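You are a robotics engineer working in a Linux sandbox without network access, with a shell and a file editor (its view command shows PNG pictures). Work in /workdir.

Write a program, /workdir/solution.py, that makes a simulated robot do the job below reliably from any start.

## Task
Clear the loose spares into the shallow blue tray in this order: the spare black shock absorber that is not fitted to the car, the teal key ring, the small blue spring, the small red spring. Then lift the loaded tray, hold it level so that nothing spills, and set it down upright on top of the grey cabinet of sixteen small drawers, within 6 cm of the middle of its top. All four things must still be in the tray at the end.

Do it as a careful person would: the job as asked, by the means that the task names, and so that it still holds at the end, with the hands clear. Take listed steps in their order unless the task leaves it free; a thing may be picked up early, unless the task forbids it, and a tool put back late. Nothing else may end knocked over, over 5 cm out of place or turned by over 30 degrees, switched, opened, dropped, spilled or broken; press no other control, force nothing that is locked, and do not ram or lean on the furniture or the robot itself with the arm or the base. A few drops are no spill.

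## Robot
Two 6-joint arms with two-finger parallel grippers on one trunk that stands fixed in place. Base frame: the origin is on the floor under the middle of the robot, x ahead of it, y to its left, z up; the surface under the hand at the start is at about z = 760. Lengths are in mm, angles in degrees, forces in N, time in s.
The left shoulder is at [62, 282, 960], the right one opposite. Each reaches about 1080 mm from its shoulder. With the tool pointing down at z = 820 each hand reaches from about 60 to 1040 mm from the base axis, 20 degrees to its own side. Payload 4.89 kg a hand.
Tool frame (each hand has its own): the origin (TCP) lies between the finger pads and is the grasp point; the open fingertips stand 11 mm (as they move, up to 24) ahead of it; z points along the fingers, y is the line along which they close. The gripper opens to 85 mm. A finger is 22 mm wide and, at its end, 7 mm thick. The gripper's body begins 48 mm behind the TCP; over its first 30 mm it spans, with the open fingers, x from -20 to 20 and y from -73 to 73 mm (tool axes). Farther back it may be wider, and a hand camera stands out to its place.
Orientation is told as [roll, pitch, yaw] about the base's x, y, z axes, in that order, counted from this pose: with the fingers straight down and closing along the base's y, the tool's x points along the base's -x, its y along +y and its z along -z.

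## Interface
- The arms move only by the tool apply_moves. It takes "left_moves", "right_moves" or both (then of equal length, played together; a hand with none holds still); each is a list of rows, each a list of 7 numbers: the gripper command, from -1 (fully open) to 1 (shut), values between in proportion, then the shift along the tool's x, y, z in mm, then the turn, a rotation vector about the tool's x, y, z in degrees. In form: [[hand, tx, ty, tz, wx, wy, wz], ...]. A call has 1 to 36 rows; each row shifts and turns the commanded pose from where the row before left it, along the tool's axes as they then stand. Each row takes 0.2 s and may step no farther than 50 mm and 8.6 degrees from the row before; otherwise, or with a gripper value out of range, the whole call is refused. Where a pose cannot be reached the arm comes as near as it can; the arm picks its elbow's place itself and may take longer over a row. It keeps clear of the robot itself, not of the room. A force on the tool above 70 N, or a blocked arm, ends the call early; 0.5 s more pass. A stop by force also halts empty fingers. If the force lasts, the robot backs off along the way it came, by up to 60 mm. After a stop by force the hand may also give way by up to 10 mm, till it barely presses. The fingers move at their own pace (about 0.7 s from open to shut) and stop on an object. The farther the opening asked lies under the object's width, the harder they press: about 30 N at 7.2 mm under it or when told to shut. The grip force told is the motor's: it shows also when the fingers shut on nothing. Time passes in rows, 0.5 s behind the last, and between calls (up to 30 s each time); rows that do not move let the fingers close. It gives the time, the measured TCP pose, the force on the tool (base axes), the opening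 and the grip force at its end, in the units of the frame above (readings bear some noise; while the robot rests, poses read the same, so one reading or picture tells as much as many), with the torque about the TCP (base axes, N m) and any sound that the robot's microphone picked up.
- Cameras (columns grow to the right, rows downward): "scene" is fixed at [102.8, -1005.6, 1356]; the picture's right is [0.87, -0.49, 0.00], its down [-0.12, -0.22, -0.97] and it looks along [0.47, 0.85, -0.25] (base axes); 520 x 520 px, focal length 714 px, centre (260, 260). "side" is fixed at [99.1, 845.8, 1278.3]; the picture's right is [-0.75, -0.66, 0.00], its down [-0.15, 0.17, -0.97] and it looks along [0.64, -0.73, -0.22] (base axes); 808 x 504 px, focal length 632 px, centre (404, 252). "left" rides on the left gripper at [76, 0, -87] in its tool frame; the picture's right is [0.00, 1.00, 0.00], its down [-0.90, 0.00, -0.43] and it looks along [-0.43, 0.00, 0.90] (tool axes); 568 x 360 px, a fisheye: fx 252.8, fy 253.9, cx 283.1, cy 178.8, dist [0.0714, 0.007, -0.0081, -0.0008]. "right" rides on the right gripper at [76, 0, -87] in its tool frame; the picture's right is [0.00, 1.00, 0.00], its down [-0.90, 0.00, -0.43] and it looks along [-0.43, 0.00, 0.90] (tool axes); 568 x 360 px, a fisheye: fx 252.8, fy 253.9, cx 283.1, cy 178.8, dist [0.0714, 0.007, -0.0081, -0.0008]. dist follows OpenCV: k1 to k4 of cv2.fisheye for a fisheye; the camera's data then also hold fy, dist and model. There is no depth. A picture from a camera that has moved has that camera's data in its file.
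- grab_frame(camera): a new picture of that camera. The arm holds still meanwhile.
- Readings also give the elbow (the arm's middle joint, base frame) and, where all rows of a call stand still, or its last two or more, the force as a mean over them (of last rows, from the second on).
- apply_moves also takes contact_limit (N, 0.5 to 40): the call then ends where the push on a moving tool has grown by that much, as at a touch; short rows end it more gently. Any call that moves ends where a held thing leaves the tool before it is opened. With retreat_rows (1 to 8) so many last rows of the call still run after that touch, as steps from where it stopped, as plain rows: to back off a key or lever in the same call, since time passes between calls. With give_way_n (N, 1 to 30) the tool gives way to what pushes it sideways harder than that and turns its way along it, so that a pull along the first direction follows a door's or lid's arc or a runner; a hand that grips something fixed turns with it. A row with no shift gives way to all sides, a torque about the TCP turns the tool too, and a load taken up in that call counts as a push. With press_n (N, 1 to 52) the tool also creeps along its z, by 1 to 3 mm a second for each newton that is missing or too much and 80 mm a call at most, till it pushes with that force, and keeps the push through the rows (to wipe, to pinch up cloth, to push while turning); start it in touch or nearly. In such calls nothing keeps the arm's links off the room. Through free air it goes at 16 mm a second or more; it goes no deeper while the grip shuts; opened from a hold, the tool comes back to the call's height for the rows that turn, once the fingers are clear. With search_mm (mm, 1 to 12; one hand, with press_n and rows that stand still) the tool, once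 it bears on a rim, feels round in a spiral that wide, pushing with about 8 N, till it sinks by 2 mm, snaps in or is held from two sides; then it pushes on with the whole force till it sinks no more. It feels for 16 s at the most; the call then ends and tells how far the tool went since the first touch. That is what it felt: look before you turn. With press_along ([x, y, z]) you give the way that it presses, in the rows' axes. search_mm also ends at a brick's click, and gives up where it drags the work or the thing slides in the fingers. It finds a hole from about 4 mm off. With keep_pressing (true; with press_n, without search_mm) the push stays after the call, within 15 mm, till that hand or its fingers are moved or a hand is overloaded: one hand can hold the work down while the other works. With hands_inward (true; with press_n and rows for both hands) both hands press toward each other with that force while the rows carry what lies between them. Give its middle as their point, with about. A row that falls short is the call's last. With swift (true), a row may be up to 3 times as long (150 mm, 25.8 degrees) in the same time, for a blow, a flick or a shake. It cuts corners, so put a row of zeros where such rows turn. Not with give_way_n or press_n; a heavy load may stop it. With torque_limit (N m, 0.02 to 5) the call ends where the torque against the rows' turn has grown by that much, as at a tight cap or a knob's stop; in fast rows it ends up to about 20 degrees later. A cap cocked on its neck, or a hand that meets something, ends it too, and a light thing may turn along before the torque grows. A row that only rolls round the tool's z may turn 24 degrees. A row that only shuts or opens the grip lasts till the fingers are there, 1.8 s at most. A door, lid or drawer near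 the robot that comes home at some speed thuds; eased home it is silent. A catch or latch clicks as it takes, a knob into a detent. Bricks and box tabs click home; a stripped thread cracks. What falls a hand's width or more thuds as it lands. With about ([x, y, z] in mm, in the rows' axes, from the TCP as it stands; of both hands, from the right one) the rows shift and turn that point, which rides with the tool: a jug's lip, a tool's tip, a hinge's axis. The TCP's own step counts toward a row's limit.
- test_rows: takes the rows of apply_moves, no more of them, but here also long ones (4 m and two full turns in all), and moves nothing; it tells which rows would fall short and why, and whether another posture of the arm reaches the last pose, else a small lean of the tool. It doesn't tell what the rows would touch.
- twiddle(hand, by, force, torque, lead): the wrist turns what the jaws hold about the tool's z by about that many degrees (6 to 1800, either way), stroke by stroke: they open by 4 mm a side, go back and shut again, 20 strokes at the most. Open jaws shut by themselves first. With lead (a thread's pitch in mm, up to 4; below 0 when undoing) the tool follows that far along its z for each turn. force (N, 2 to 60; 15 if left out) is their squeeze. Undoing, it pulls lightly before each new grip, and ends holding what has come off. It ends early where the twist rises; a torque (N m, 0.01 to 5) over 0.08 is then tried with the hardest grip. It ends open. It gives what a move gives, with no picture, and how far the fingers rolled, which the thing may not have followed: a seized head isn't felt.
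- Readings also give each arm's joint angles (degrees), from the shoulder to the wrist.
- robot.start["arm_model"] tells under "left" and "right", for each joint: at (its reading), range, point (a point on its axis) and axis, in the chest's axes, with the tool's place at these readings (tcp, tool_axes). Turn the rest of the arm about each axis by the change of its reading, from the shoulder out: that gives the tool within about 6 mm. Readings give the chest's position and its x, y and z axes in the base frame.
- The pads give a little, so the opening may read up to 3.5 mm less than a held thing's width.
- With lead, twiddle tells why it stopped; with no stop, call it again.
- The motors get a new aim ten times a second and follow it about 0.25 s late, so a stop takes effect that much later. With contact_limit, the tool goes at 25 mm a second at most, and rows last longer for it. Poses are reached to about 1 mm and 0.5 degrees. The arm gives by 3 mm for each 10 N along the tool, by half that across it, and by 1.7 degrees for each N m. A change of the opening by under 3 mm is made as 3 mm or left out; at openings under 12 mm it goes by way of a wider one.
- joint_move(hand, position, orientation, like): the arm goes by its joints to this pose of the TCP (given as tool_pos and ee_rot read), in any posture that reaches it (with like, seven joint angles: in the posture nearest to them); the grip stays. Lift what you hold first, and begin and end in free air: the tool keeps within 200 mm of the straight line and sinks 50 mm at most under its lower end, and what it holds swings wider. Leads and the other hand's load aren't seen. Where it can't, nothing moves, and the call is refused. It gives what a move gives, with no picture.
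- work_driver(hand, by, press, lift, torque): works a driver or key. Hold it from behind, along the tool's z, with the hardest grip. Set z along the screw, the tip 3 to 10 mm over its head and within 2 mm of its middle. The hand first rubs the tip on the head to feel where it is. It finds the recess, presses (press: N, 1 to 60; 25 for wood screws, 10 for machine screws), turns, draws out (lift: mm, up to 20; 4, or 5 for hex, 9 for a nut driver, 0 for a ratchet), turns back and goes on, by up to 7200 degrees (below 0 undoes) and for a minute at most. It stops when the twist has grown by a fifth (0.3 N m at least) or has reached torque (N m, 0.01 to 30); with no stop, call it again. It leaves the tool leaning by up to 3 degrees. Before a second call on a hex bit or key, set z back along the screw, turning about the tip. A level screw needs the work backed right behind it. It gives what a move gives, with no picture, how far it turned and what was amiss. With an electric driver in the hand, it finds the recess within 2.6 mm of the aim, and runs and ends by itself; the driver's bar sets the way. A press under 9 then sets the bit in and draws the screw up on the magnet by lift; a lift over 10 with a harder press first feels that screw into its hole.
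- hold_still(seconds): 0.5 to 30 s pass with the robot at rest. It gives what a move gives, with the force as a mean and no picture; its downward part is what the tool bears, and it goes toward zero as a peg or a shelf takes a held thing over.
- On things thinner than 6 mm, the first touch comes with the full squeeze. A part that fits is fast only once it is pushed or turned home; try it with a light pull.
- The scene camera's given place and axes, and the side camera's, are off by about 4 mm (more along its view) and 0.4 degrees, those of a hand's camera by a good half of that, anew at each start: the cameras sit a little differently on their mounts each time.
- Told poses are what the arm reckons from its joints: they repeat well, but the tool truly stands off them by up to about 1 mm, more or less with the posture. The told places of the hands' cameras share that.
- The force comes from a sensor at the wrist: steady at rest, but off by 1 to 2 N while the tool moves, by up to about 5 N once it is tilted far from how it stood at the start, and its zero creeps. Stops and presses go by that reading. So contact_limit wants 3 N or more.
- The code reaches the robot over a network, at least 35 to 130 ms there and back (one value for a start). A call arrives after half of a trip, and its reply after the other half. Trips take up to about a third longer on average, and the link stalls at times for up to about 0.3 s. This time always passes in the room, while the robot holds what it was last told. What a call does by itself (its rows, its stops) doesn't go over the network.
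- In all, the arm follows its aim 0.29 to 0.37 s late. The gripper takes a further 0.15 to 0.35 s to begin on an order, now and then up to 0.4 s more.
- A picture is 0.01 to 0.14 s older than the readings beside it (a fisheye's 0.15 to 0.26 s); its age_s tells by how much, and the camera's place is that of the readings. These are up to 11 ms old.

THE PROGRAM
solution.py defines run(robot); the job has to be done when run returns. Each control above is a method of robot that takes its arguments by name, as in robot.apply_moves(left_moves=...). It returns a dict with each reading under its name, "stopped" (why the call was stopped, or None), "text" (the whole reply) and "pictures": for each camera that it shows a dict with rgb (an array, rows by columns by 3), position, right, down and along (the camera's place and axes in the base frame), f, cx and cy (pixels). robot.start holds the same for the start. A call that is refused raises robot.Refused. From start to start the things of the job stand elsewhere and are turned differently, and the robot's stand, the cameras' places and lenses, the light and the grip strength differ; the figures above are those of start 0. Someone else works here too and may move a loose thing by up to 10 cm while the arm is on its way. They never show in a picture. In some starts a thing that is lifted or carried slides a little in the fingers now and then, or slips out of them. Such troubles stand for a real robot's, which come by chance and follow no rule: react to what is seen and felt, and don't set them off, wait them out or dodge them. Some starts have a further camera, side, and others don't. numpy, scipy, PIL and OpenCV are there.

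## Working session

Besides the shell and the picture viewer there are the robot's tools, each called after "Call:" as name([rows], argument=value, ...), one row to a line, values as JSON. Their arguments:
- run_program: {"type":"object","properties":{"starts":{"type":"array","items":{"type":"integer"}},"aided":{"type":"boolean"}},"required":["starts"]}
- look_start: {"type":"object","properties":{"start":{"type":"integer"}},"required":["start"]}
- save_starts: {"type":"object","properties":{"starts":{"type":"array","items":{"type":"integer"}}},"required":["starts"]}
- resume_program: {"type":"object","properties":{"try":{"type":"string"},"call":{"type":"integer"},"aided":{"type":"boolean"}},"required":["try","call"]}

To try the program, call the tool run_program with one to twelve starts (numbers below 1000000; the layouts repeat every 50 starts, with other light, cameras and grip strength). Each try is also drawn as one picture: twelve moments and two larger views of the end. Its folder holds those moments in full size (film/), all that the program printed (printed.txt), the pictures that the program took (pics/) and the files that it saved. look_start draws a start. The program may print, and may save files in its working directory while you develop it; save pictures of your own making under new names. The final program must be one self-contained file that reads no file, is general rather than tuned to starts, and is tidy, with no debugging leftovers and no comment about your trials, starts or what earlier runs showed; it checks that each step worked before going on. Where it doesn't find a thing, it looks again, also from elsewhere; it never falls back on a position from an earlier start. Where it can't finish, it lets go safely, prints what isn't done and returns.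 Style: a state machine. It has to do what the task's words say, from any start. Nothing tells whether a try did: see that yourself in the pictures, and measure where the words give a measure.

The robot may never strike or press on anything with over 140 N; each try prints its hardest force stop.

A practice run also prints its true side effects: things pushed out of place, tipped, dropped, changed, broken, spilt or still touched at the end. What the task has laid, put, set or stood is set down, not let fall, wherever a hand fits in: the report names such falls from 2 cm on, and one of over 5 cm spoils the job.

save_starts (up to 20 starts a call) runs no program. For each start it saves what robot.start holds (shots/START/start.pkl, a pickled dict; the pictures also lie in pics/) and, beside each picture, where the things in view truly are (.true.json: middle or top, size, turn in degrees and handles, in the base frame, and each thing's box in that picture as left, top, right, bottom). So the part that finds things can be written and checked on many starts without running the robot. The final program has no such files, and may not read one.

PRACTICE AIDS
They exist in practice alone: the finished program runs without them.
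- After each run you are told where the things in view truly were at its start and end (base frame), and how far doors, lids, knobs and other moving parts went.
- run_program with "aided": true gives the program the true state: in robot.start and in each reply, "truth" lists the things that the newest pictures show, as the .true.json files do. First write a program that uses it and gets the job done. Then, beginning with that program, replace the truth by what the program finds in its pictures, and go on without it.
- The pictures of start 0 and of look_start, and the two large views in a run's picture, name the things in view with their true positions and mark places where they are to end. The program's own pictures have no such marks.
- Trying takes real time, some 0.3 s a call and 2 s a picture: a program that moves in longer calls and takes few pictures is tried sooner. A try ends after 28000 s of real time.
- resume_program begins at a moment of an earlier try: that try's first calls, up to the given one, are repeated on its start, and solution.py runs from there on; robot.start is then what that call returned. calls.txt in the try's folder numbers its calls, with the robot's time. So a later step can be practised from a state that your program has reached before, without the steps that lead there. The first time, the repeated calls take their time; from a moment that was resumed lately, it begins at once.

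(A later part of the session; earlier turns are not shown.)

View /workdir/v/a.png

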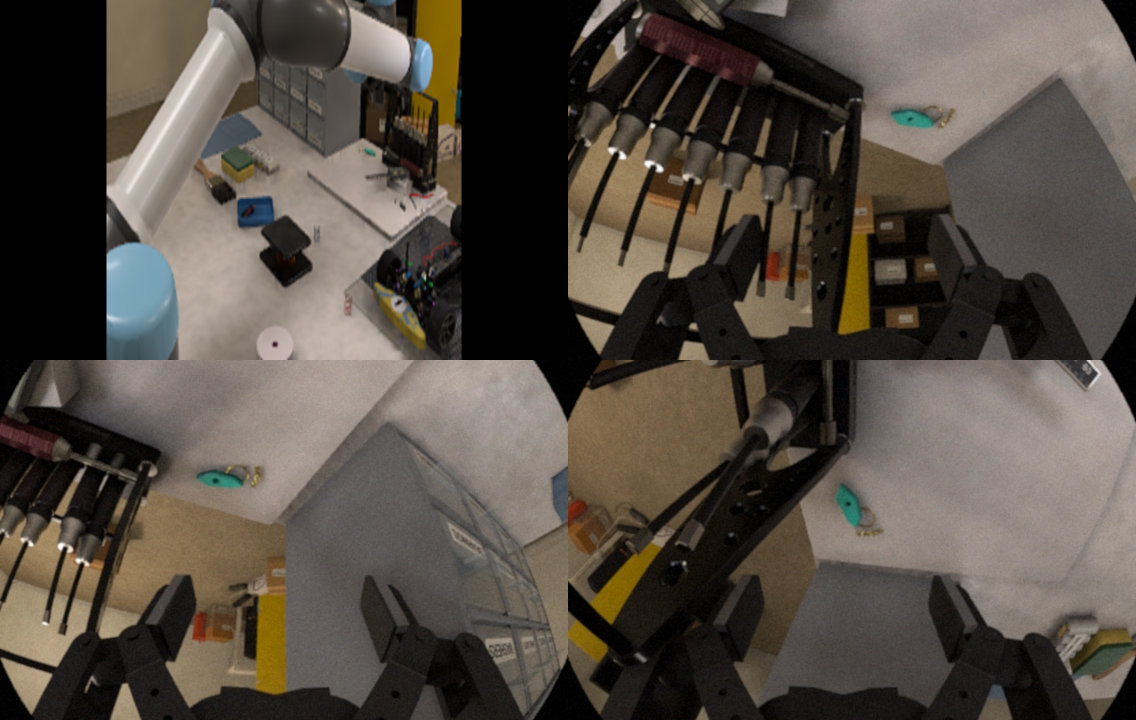

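```bash
cd /workdir; ls; wc -l src/*.py devwrap.py; cat mk.sh; cat devwrap.py
```

```text
__pycache__
base.py
dev.py
devwrap.py
ed.py
ex_body.py
exp_fob.py
lg.py
lo.sh
m1.py
m2.py
m3.py
mk.sh
mont.py
pics
runs
shots
solution.py
src
src_old1
src_old2
src_old3
start0
su.py
su.sh
t1.py
t10.py
t11.py
t12.py
t13.py
t14.py
t15.py
t16.py
t17.py
t18.py
t19.py
t2.py
t20.py
t21.py
t22.py
t23.py
t24.py
t25.py
t26.py
t27.py
t28.py
t29.py
t3.py
t30.py
t31.py
t4.py
t5.py
t6.py
t7.py
t8.py
t9.py
tab.py
tab2.py
v
  157 src/a_geometry.py
  169 src/b_view.py
  363 src/c_find.py
  162 src/d_room.py
  477 src/e_arm.py
  505 src/f_job.py
   92 devwrap.py
 1925 total
#!/bin/bash
cd /workdir; if [ "$1" = final ]; then cat src/*.py > solution.py; else cat src/*.py devwrap.py > solution.py; fi; python -m py_compile solution.py && wc -l solution.py


# ======== development logging
import pickle as _pickle, time as _time, traceback as _tb
_LOG = []; _TXT = open('log.txt', 'w'); _TRUTH = {}; _JOB = []; _STATE = ['']; _SNAPS = []; _NOTED = {}
def _say(*a):
    print(*a, file=_TXT, flush=True)
def _f(v): return '[' + ' '.join('%.1f' % x for x in np.ravel(v)) + ']'
def _desc(p):
    R = turned(UP, -p.yaw) @ p.axes
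    if p.axes[2, 2] > 0: return '%s yaw %.1f tilt %.1f' % (_f(p.at), p.yaw, p.tilt)
    return '%s yaw %.0f pitch %.0f roll %.0f' % (_f(p.at), wrapped(p.yaw + 180), -np.degrees(np.arcsin(R[2, 0])), np.degrees(np.arcsin(R[1, 2])))
_TN = {'shock': 'shock absorber', 'fob': 'key ring', 'spring': 'shock spring'}
def _err(truth, name, mid):
    c = [x for x in truth or [] if x['name'] == name and 'centre' in x]
    if not c: return 'no truth'
    x = min(c, key=lambda x: np.linalg.norm(np.array(x['centre']) - mid))
    return 'true-est %s yaw %.0f tilt %s' % (_f(np.array(x['centre']) - mid), x.get('yaw', 0), x.get('tilt'))
_DROPS = [2]; _RNG = []
def _due(kw):
    job = _JOB[0]; rows = kw.get('left_moves') or kw.get('right_moves')
    if not _RNG: _RNG.append(np.random.default_rng(int(abs(job.arm.pose.at).sum() * 1000)))
    return _DROPS[0] > 0 and _STATE[0] == 'set_tray' and job.stand is None and job.arm.load and len(kw) == 1 and len(rows) > 9 and _RNG[0].random() < 0.95
def _inject(s, kw):
    _DROPS[0] -= 1; (key, rows), = kw.items(); k = int(_RNG[0].uniform(0, 1) ** 1.3 * (len(rows) - 4))
    s.r.apply_moves(**{key: rows[:k] + [[-1.0] + r[1:] for r in rows[k:k + 4]]})
    r = dict(s.r.apply_moves(**{key: [[1.0, 0, 0, 0, 0, 0, 0]]})); r['stopped'] = 'stopped INJECTED row %d of %d: the held thing left the tool' % (k, len(rows))
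    return r
class _Spy:
    def __init__(s, robot): s.r = robot; s.start = robot.start; s.Refused = robot.Refused; s.n = 0; s.truth = None
    def __getattr__(s, name):
        def call(**kw):
            try: r = _inject(s, kw) if name == 'apply_moves' and _due(kw) else getattr(s.r, name)(**kw)
            except s.Refused as e: _say('  !! refused', e); raise
            s.n += 1
            if name == 'grab_frame': s.truth = r.get('truth')
            else:
                h = 'left' if 'left_moves' in kw else 'right'
                rows = kw.get(h + '_moves', [])
                snd = [l for l in r['text'].splitlines() if 'sound' in l.lower() or 'heard' in l.lower() or 'thud' in l]
                _say('   #%d %s %s n%d t%.0f' % (s.n, name[:5], h[0], len(rows), r['clock']), _f(r[h + '_tool_pos']), _f(r[h + '_ee_rot']), 'w', r[h + '_gripper_width'], r[h + '_finger_force'], 'F', _f(r[h + '_wrist_force']), (r['stopped'] or '')[:110], *['SOUND ' + x[:80] for x in snd])
            return r
        return call
def _new(x):
    k = (x['name'], tuple(x['centre']), x.get('yaw')); n = k not in _TRUTH; _TRUTH[k] = 1
    return n
_look = Arm.look
def _look2(arm):
    v = _look(arm); t = arm.robot.truth; job = _JOB[0]
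    _LOG.append(dict(n=arm.robot.n, hand=arm.name, picture=v.picture, tool=(v.tool.at, v.tool.axes), opening=v.opening, mount=arm.mount_error.copy(), white=arm.white, truth=t, state=_STATE[0], spare=job.spare and job.spare.name))
    new = [x for x in (t or []) if 'centre' in x and x['name'] in ('shock absorber','parts tray','key ring','shock spring') and _new(x)]
    _say('   #%d look %d %s' % (arm.robot.n, len(_LOG) - 1, arm.name[0]), ' | '.join('%s %s %.0f' % (x['name'][:9], _f(x['centre']), x.get('yaw',0)) + (' tilt %.0f' % x['tilt'] if x.get('tilt') else '') for x in new) if _STATE[0] not in ('scan_bench', 'find_cabinet') else '')
    if arm.load and t: _say('  held', job.spare.name if job.spare else 'tray', 'yaw %.0f' % arm.held.yaw, _err(t, _TN[job.spare.kind] if job.spare else 'parts tray', arm.held.outward(arm.load.size * UP / 2)))
    return v
Arm.look = _look2
def _snap(job, tag, extra=None):
    r = job.room; P = lambda p: None if p is None else (p.at.copy(), p.axes.copy())
    _SNAPS.append(dict(tag=tag, n=len(_LOG), extra=extra, cabinet=P(r.cabinet), tray=P(r.tray), filled=None if r.clutter is None else np.packbits(r.clutter.filled),
        spares={s.name: (P(p.pose), p.size) for s, p in r.spares.items()}, contents={s.name: (P(p.pose), p.size) for s, p in r.contents.items()},
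        arms=[(P(a.pose), a.opening, a.load and (P(a.load.pose), a.load.size, a.load.width)) for a in job.arms], spare=job.spare and job.spare.name))
def _notes(job):
    r = job.room; t = job.arms[0].robot.truth
    now = {s.name: _desc(p.pose) + ' ' + _f(p.size) + ' ' + '|' + _err(t, _TN[s.kind], p.middle) for s, p in r.spares.items()}
    now.update({'in tray ' + s.name: _desc(p.pose) + ' |' for s, p in r.contents.items()})
    if r.tray: now['tray'] = _desc(r.tray) + ' |' + _err(t, 'parts tray', r.tray.at + 10 * UP)
    if r.cabinet: now['cabinet'] = _desc(r.cabinet) + ' |'
        if _NOTED.get(k) != v.split('|')[0]: _NOTED[k] = v.split('|')[0]; _say('  noted', k, v)
def _wrap(name):
    f = getattr(Job, name)
    def g(self, *a, **k):
        if not a and not k:
            _notes(self); _STATE[0] = name; _say('==', name, self.spare.name if self.spare else '', 'cpu %.0f' % _time.process_time())
            if name != 'choose' or len(_SNAPS) < 3: _snap(self, name)
        try: r = f(self, *a, **k)
        except Setback as e:
            if not hasattr(e, 'said'): _say('  !!', name, e); e.said = 1
            if name == 'travel': _snap(self, 'fail', (a[0].name, a[1].at, a[1].axes))
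            raise
        if name == 'lower': _say('  lower goal', _desc(a[1]), 'above %.1f' % r)
        if name == 'best_of': _say('  grasp cost %.1f skew %.0f open %.0f' % (r.cost, r.skew, r.opening), 'makeshift' if not r.width else '')
        if name in ('confirm_tray', 'look_at_tray'): _notes(self)
        if name == 'tray_has_slid' and a[0].load: _say('  in hand', 'SLID' if r else '', _desc(a[0].held), _err(a[0].robot.truth, 'parts tray', a[0].held.outward(10 * UP)))
        return r
    setattr(Job, name, g)
for _n, _v in list(vars(Job).items()):
    if callable(_v) and not _n.startswith('_') and _n != 'run' and not isinstance(_v, staticmethod): _wrap(_n)
def run(robot):
    try: _JOB.append(Job(_Spy(robot))); _JOB[0].run()
    except Exception:
        _say(_tb.format_exc()); print(_tb.format_exc()[-600:])
    _pickle.dump(_LOG, open('log.pkl', 'wb')); _pickle.dump((_SNAPS, {k: v for k, v in robot.start.items() if k != 'pictures'}), open('snaps.pkl', 'wb'))
```

```bash
cd /workdir; cat src/a_geometry.py src/b_view.py
```

```text
"""Clear four spares into the blue tray and set the tray on the drawer cabinet.

Everything is found with the two hand cameras. Lengths are mm, angles degrees,
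all in the base frame unless a name says otherwise. The job itself is the state
machine in class Job at the end of this file.
"""
from collections import Counter
from contextlib import suppress
from dataclasses import dataclass, replace
from itertools import product

import cv2
import numpy as np
from scipy import ndimage
from scipy.optimize import least_squares
from scipy.spatial import ConvexHull, cKDTree
from scipy.spatial.transform import Rotation

BENCH_Z = 760.0
UP = np.array([0.0, 0.0, 1.0])
FINGERS_DOWN = np.diag([-1.0, 1.0, -1.0])
FULL_OPENING = 85.0
CABINET_SIZE = np.array([160.0, 400.0, 300.0])
DRAWER_PULL = 12.0
TRAY_SIZE = np.array([100.0, 75.0, 20.0])
TRAY_WALL = 3.0
TRAY_FLOOR = 4.0
HOVER = 50.0
SKIM = 22.0
RELEASE_GAP = 5.0


# ---------------------------------------------------------------- geometry

def unit(vector):
    return vector / np.maximum(np.linalg.norm(vector, axis=-1, keepdims=True), 1e-9)


def turned(axis, degrees):
    """The rotation matrix of a turn about an axis."""
    return Rotation.from_rotvec(np.radians(degrees) * np.asarray(axis, float)).as_matrix()


def heading(vector):
    return float(np.degrees(np.arctan2(vector[1], vector[0])))


def wrapped(degrees, period=360.0):
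    return (degrees + period / 2) % period - period / 2


@dataclass(frozen=True)
class Pose:
    """A frame: its origin, and its axes as the columns of a matrix."""
    at: np.ndarray
    axes: np.ndarray

    @staticmethod
    def level(at, yaw=0.0):
        return Pose(np.array(at, float), turned(UP, yaw))

    @staticmethod
    def tool(at, yaw=0.0, pitch=0.0, roll=0.0):
        """Fingers down; pitch swings their tips toward the yaw, roll to its left."""
        lean = turned([0, 1, 0], -pitch) @ turned([1, 0, 0], roll)
        return Pose(np.array(at, float), turned(UP, yaw) @ lean @ FINGERS_DOWN)

    @property
    def yaw(self):
        return heading(self.axes[:, 0])

    @property
    def tilt(self):
        return float(np.degrees(np.arccos(np.clip(self.axes[2, 2], -1, 1))))

    def __matmul__(self, other):
        return Pose(self.outward(other.at), self.axes @ other.axes)

    def inverse(self):
        return Pose(-self.at @ self.axes, self.axes.T)

    def outward(self, points):
        """Points of this frame, in the frame around it."""
        return np.asarray(points, float) @ self.axes.T + self.at

    def inward(self, points):
        return (np.asarray(points, float) - self.at) @ self.axes

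    def shifted(self, shift):
        return Pose(self.at + shift, self.axes)

    def facing_like(self, other):
        """This pose or its half turn about its z, whichever is nearer to the other's yaw."""
        return self @ Pose.level(np.zeros(3), 180 * (abs(wrapped(self.yaw - other.yaw)) > 90))

    def turn_to(self, other):
        """The rotation vector, in this frame's axes, that leads to the other's."""
        return Rotation.from_matrix(self.axes.T @ other.axes).as_rotvec(degrees=True)

    def steps_to(self, other, step, turn):
        """Evenly spaced poses up to the other one, which is the last of them."""
        shift, spin = other.at - self.at, self.turn_to(other)
        count = int(max(np.linalg.norm(shift) / step, np.linalg.norm(spin) / turn)) + 1
        parts = np.arange(1, count + 1)[:, None] / count
        spins = Rotation.from_rotvec(parts * spin, degrees=True).as_matrix()
        return [Pose(self.at + part * shift, self.axes @ s) for part, s in zip(parts, spins)]


def box_corners(xs, ys, zs):
    return np.array(list(product(xs, ys, zs)), float)


def box_around(size):
    """The corners of a box that stands on the origin."""
    return box_corners((-0.5, 0.5), (-0.5, 0.5), (0, 1)) * size


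def rounded_rectangle(length, width, radius, z):
    angles = np.radians([0, 30, 60, 90])
    quarter = (np.array([length / 2 - radius, width / 2 - radius])
               + radius * np.column_stack([np.cos(angles), np.sin(angles)]))
    return np.array([[sx * x, sy * y, z] for sx, sy in product((1, -1), repeat=2)
                     for x, y in quarter])


def box_distance(points, pose, size):
    """Signed distance to a box that stands on the origin of the pose."""
    beyond = np.abs(pose.inward(points) - [0, 0, size[2] / 2]) - np.asarray(size) / 2
    return (np.linalg.norm(np.maximum(beyond, 0), axis=-1)
            + np.minimum(beyond.max(axis=-1), 0))


def fingertip_depth(opening):
    """How far ahead of the TCP the fingertips stand: they swing on a parallel linkage."""
    return np.sqrt(57.15 ** 2 - (opening / 2 - 6.2) ** 2) - 33.1


def finger_pad(opening, side):
    tip = fingertip_depth(opening)
    return box_corners((-11, 11), side * (opening / 2 + np.array([0, 7])), (tip, tip - 37))


def hand_parts(opening):
    """Convex pieces of the gripper that show in its own camera, in the tool frame."""
    tip, half = fingertip_depth(opening), opening / 2
    parts = [box_corners((-20, 20), (-40, 40), (-51, -75))]
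    for side in (1, -1):
        knuckle = box_corners((-20, 20), side * (half + np.array([0, 26])), (tip - 42, tip - 52))
        parts += [finger_pad(opening, side),
                  box_corners((-9, 9), side * (half + np.array([4, 14])), (tip - 4, tip - 42)),
                  np.vstack([knuckle, box_corners((-20, 20), (side * 5, side * 70), (-75,))])]
    return parts


TRAY_SHAPE = np.vstack([rounded_rectangle(*TRAY_SIZE[:2] - 0.4, 9.8, 18.8),
                        rounded_rectangle(*TRAY_SIZE[:2] - 2.4, 8.8, 3.3)])
CABINET_SHAPE = box_around(CABINET_SIZE)


# ---------------------------------------------------------------- pictures

def ramp(values, zero, one):
    return np.clip((values - zero) / (one - zero), 0, 1)


def sample(image, pixels, outside=0.0):
    """Bilinear samples of an image at pixel positions (..., 2)."""
    return ndimage.map_coordinates(image, [pixels[..., 1], pixels[..., 0]], order=1, cval=outside)


class View:
    """One picture of a hand's fisheye camera, balanced so that the bench is white."""

    def __init__(self, picture, tool, opening, mount_error, white=None):
        self.picture, self.tool, self.opening = picture, tool, opening
        self.origin = np.array(picture["position"], float) + tool.axes @ mount_error
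        self.axes = np.array([picture["right"], picture["down"], picture["along"]], float)
        self.focal = np.array([picture["f"], picture.get("fy", picture["f"])])
        self.centre = np.array([picture["cx"], picture["cy"]])
        self.distortion = np.append(np.array(picture["dist"])[::-1], 1.0)
        rgb = cv2.GaussianBlur(picture["rgb"].astype(np.float32), (0, 0), 0.6)
        self.shape = rgb.shape[:2]
        self.open = self._open_mask(mount_error)
        self.white = self._bench_colour(rgb, white)
        red, green, blue = np.moveaxis(rgb / self.white + 0.02, 2, 0).astype(np.float32)
        self.light = (red + green + blue) / 3
        self.red, self.blue = np.log(red / green), np.log(blue / green)
        shade = 0.25 * cv2.GaussianBlur(self.light, (0, 0), 8) + 0.04
        self.blueness = np.clip((blue - red) / shade, 0, 4)

    def _open_mask(self, mount_error):
        """Pixels that show the room, not the hand or the lens's rim."""
        mask = np.zeros(self.shape, np.uint8)
        cv2.circle(mask, tuple(self.centre.astype(int).tolist()), int(1.12 * self.focal[0]), 1, -1)
        for part in hand_parts(self.opening):
            mask[self.silhouette(self.tool.outward(part))] = 0
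        margin = 7 if mount_error.any() else 15
        return cv2.erode(mask, np.ones((margin, margin), np.uint8), borderValue=0) > 0

    def _bench_colour(self, rgb, known):
        ground = np.stack(np.meshgrid(np.arange(300, 1000, 8.0), np.arange(-400, 400, 8.0),
                                      [BENCH_Z]), -1).reshape(-1, 3)
        columns, rows = self.project(ground[self.shows(ground)]).astype(int).T
        colours = rgb[rows, columns]
        if known is not None:
            ratio = colours / known
            level = ratio.mean(axis=1)
            colours = colours[(np.ptp(ratio, axis=1) < 0.15 * level) & (level > 0.7)]
            if len(colours) < 200:
                return known
        level = colours.mean(axis=1)
        return np.median(colours[level >= np.median(level)], axis=0)

    def project(self, points):
        local = (points - self.origin) @ self.axes.T
        off_axis = np.hypot(local[..., 0], local[..., 1]) + 1e-9
        angle = np.minimum(np.arctan2(off_axis, local[..., 2]), 1.5)
        radius = angle * np.polyval(self.distortion, angle * angle)
        return self.centre + self.focal * local[..., :2] * (radius / off_axis)[..., None]

    def rays(self, pixels):
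        plane = (np.asarray(pixels, float) - self.centre) / self.focal
        angle = radius = np.linalg.norm(plane, axis=-1, keepdims=True) + 1e-9
        for _ in range(8):
            angle = radius / np.polyval(self.distortion, angle * angle)
        return np.concatenate([plane / radius * np.sin(angle), np.cos(angle)], -1) @ self.axes

    def on_plane(self, pixels, z):
        rays = self.rays(pixels)
        return self.origin + rays * (z - self.origin[2]) / np.minimum(rays[..., 2:], -1e-3)

    def lookup(self, image, points):
        """An image's nearest pixels at these points; zero outside the picture."""
        pixels = self.project(points).round().astype(int) + 1
        return np.pad(image, 1)[np.clip(pixels[..., 1], 0, self.shape[0] + 1),
                                np.clip(pixels[..., 0], 0, self.shape[1] + 1)]

    def shows(self, points):
        return self.lookup(self.open, points)

    def outline(self, corners, spacing=0.012):
        """Points round a convex body's silhouette, as (corner, next corner, part of the way)."""
        rays = unit(corners - self.origin)
        middle = unit(rays.mean(axis=0))
        across = unit(np.cross(self.axes[1], middle))
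        flat = rays @ np.array([across, np.cross(middle, across)]).T
        hull = ConvexHull(flat / np.maximum(rays @ middle, 0.05)[:, None]).vertices
        first, second, along = [], [], []
        for a, b in zip(hull, np.roll(hull, -1)):
            count = int(np.linalg.norm(rays[a] - rays[b]) / spacing) + 1
            first += [a] * count
            second += [b] * count
            along += list((np.arange(count) + 0.5) / count)
        return np.array(first), np.array(second), np.array(along)[:, None]

    def contour(self, corners, spacing=0.012):
        first, second, along = self.outline(corners, spacing)
        return self.project(corners[first] + along * (corners[second] - corners[first]))

    def silhouette(self, corners):
        outline = self.contour(corners).round().astype(np.int32)
        return cv2.fillPoly(np.zeros(self.shape, np.uint8), [outline], 1) > 0


def match_edges(view, image, usable, corners, reach):
    """Look for the edge across each point of a silhouette; also count the points looked at."""
    offsets = np.arange(-reach - 1.5, reach + 1.6, 0.5)
    first, second, along = view.outline(corners)
    edge = corners[second] - corners[first]
    pixels = view.project(corners[first] + along * edge)
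    tangent = unit(view.project(corners[first] + (along + 0.01) * edge) - pixels)
    normal = tangent[:, ::-1] * [1, -1]
    line = pixels[:, None] + offsets[:, None] * normal[:, None]
    profile = sample(image, line)
    fall = np.maximum(profile[:, :-6] - profile[:, 6:], 0)
    near_peak = np.abs(np.arange(fall.shape[1]) - fall.argmax(axis=1)[:, None]) <= 4
    weight = (fall * near_peak) ** 3 + 1e-12
    found = pixels + (weight @ offsets[3:-3] / weight.sum(axis=1))[:, None] * normal
    seen = sample(usable.astype(np.float32), line).min(axis=1) > 0.99
    good = seen & (fall.max(axis=1) > 0.25)
    return [part[good] for part in (first, second, along, normal, found)], seen.sum()


def fit_outline(layers, values, reaches, stiffness=0.0):
    """Adjust values until silhouettes lie on the edges of their images.

    A layer is (view, image, usable, body): body(values) gives the corners of a convex body,
    and the image is high inside it and low around it. Returns the values and the share of
    the usable outline that was found where it belongs.
    """
    start = np.array(values, float)
    change, share = np.zeros(len(start)), 0.0
    for reach in reaches if layers else ():
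        matches, counts = zip(*[match_edges(view, image, usable, body(start + change), reach)
                                for view, image, usable, body in layers])

        def misses(trial):
            parts = []
            for (view, _, _, body), (first, second, along, normal, found) in zip(layers, matches):
                corners = body(start + trial)
                pixels = view.project(corners[first] + along * (corners[second] - corners[first]))
                parts.append(((pixels - found) * normal).sum(axis=1))
            return np.concatenate(parts)

        if len(misses(change)) < 12:
            return start + change, 0.0
        change = least_squares(lambda c: np.append(misses(c), np.multiply(stiffness, c)), change,
                               loss="cauchy", f_scale=max(1.0, reach / 4), max_nfev=15).x
        share = (np.abs(misses(change)) < 0.7 * reach).sum() / sum(counts)
    return start + change, share


def measure_mount_error(views):
    """How far the camera sits off its told place, from the fingertips in open-jawed views."""
    view = views[0]
    darkness = 1 - np.percentile([np.minimum(v.light, 0.7) for v in views], 80, axis=0) / 0.7
    layers = []
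    for side in (1, -1):
        pad = view.tool.outward(finger_pad(view.opening, side))
        column, row = view.project(pad[[0, 4]].mean(axis=0)).astype(int).tolist()
        tip = np.zeros(view.shape, np.uint8)
        cv2.rectangle(tip, (column - 30 * side, row - 40), (column + 14 * side, row + 45), 1, -1)
        layers.append((view, darkness, tip, lambda s, pad=pad: pad - view.tool.axes @ s))
    shift, share = fit_outline(layers, np.zeros(3), (7, 4, 3), stiffness=0.3)
    told = [v.tool.inward(v.origin) for v in views]
    return shift + told[0] - np.mean(told, axis=0) if share > 0.6 else np.zeros(3)
```

```bash
cd /workdir; cat src/d_room.py
```

```text
# ---------------------------------------------------------------- what stands in the way

class Clutter:
    """What stands on the bench: the cells through which no camera has seen open ground."""
    LOW, HIGH, CELL = np.array([260.0, -560.0, BENCH_Z + 4]), np.array([1180.0, 560.0, 965.0]), 5.0
    NEIGHBOURS = ndimage.generate_binary_structure(2, 1)[:, :, None]

    def __init__(self, cabinet):
        self.cabinet = cabinet
        axes = [np.arange(low, high, self.CELL) for low, high in zip(self.LOW, self.HIGH)]
        self.grid = np.stack(np.meshgrid(*axes, indexing="ij"), -1).astype(np.float32)
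        self.filled = box_distance(self.grid, cabinet, CABINET_SIZE) > 12
        self._distances = None

    def open_ground(self, view):
        """Pixels on the bench, on flat mats or on the room beyond; pixels on the cabinet."""
        def wide(mask):
            return cv2.morphologyEx(mask.astype(np.uint8), cv2.MORPH_OPEN, np.ones((9, 9)))

        def slope(light):
            return np.hypot(*np.gradient(np.log(light)))

        def blurred(image):
            return cv2.GaussianBlur(image, (0, 0), 2.5)

        bench = wide((slope(view.light) < 0.035) & (neutral(view) > 0.6) & (view.light > 0.5))
        blue = wide((view.blue > 0.2) & (view.red < -0.25))
        mean = blurred(view.light)
        woven = ((blurred(np.abs(view.light - mean)) > 0.06 * mean) & (slope(mean) < 0.045)
                 & (mean > 0.14) & (mean < 0.45) & (np.abs(blurred(view.red)) < 0.15))
        woven = cv2.dilate(wide(cv2.erode(woven.astype(np.uint8), None)), np.ones((7, 7)))
        pixels = np.indices(view.shape)[::-1].transpose(1, 2, 0)
        far = self.cabinet.inward(view.on_plane(pixels, BENCH_Z))[..., 0] > CABINET_SIZE[0] / 2
        room = wide(far & (view.blue < -0.08) & (view.light > 0.25))
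        cabinet = view.silhouette(self.cabinet.outward(CABINET_SHAPE))
        ground = cv2.dilate(bench | blue | woven | room, np.ones((3, 3))) > 0
        return (ground & view.open & ~cabinet,
                (wide(view.light > 0.25) > 0) & view.open & cabinet)

    def carve(self, view):
        """Free the cells that lie before open ground, or before the cabinet."""
        ground, cabinet = self.open_ground(view)
        cells = self.grid[self.filled]
        kind = view.lookup(ground + 2 * cabinet, cells)
        eye = self.cabinet.inward(view.origin)
        local = self.cabinet.inward(cells[kind == 2])
        before = np.any((np.abs(local) > CABINET_SIZE / 2) & (local * eye > 0)
                        & (np.abs(eye) > CABINET_SIZE / 2) & [True, True, False], axis=1)
        keep = kind == 0
        keep[kind == 2] = ~before
        self.filled[self.filled] = keep
        self._distances = None

    def forget(self, pose, size):
        """Free the cells of a thing that is tracked by itself."""
        self.filled[self.filled] = box_distance(self.grid[self.filled], pose, size) > 0
        self._distances = None

    def solid(self):
        """The columns that rise from the bench, the tall ones widened.

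        Filled cells that float, with nothing to bear them, are only unseen.
        """
        solid = self.filled.copy()
        for level in range(10, solid.shape[2]):
            solid[:, :, level] &= solid[:, :, level - 3:level].any(axis=2)
        solid[:, :, 6:] = ndimage.maximum_filter(solid[:, :, 6:], footprint=self.NEIGHBOURS)
        bodies, _ = ndimage.label(solid, np.ones((3, 3, 3)))
        solid &= np.isin(bodies, bodies[:, :, :5])
        return np.logical_or.accumulate(solid[:, :, ::-1], axis=2)[:, :, ::-1]

    def distance(self, points):
        if self._distances is None:
            self._distances = ndimage.distance_transform_edt(~self.solid(), sampling=self.CELL)
        index = np.moveaxis((points - self.LOW) / self.CELL, -1, 0)
        return (ndimage.map_coordinates(self._distances, index, order=1, mode="nearest")
                + np.maximum(points[..., 2] - self.HIGH[2], 0))


class Room:
    """What the arms have to keep clear of, and where the things of the job were last seen.

    The places of the spares on the bench are in the base frame, those of the tray's contents
    in the tray's. The tray is None while it is in a hand or not found.
    """
    UNSEEN_CORNER = Pose.level([1000.0, -720.0, 1200.0]), np.array([560.0, 600.0, 600.0])

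    def __init__(self):
        self.cabinet = self.clutter = self.tray = None
        self.spares, self.contents, self.first_seen = {}, {}, {}

    @property
    def cabinet_top(self):
        return self.cabinet.outward(CABINET_SIZE * UP)

    def ground_under(self, point):
        over_cabinet = (np.abs(self.cabinet.inward(point)[:2]) < CABINET_SIZE[:2] / 2).all()
        return np.array([*point[:2], self.cabinet_top[2] if over_cabinet else BENCH_Z])

    def take_in(self, views):
        """Learn from views what else stands on the bench."""
        def unmoved(thing, pose):
            return np.linalg.norm(pose.at - self.first_seen.setdefault(thing, pose.at)) < 18

        for view in views:
            self.clutter.carve(view)
        if self.tray is not None and unmoved("tray", self.tray):
            self.clutter.forget(self.tray, TRAY_SIZE + [12, 12, 60])
        for spare, place in self.spares.items():
            if unmoved(spare, place.pose):
                pose = Pose.level([*place.pose.at[:2], BENCH_Z], place.pose.yaw)
                top = place.pose.at[2] + place.size[2] - BENCH_Z + 30
                self.clutter.forget(pose, (*place.size[:2] + 14, top))
                if spare.kind == "fob":
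                    self.clutter.forget(pose @ Pose.level([20, 6, 0]), (38, 38, top))

    def in_tray(self, point):
        return self.tray is not None and box_distance(point, self.tray, TRAY_SIZE + 6 * UP) < 0

    def find_spare(self, views, spare, z, near=None):
        """The place of a spare outside the tray that two or more views agree on, or None."""
        for _, point, group in candidates(views, spare, z):
            too_far = near is not None and np.linalg.norm(point - near) > 200
            too_high = point[2] > self.ground_under(point)[2] + 55
            if len(group) > 1 and not (too_far or too_high or self.in_tray(point)):
                return place_of(spare, group, z)
        return None

    def furniture_gaps(self, points):
        """Distance to the cabinet, to its drawers' pulls and to where the cameras do not look."""
        boxes = [self.UNSEEN_CORNER]
        if self.cabinet is not None:
            pulls = self.cabinet @ Pose.level([-CABINET_SIZE[0] / 2, 0, 30])
            boxes += [(self.cabinet, CABINET_SIZE),
                      (pulls, (2 * DRAWER_PULL, *CABINET_SIZE[1:] - 30))]
        return np.min([box_distance(points, *box) for box in boxes], axis=0)

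    def thing_gaps(self, points, ignore=()):
        """Distance to the nearest loose thing."""
        boxes = {spare: (place.pose, place.size) for spare, place in self.spares.items()}
        if self.tray is not None:
            boxes["tray"] = self.tray, TRAY_SIZE
            boxes.update({spare: (self.tray @ place.pose, place.size)
                          for spare, place in self.contents.items()})
        gaps = [box_distance(points, *box) for thing, box in boxes.items() if thing not in ignore]
        if self.clutter is not None:
            gaps.append(self.clutter.distance(points))
        return np.min(gaps + [np.full(points.shape[:-1], 200.0)], axis=0)

    def gaps(self, points, ignore=()):
        return np.minimum(self.thing_gaps(points, ignore), self.furniture_gaps(points))

    def risk(self, centres, radii, margins, ignore=()):
        """For each row of spheres: 0 if clear by their margins, 1 at a touch, inf at furniture."""
        furniture = self.furniture_gaps(centres) - margins / 2
        gaps = np.minimum(self.thing_gaps(centres, ignore), furniture)
        gaps = np.where(margins > 10, np.minimum(gaps, centres[..., 2] - BENCH_Z), gaps)
        risk = np.maximum(1 - (gaps - radii) / margins, 0)
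        hits = (furniture - radii < -3).any(axis=-1)
        return np.where(hits, np.inf, risk.max(axis=-1) + 0.03 * risk.sum(axis=-1))
```

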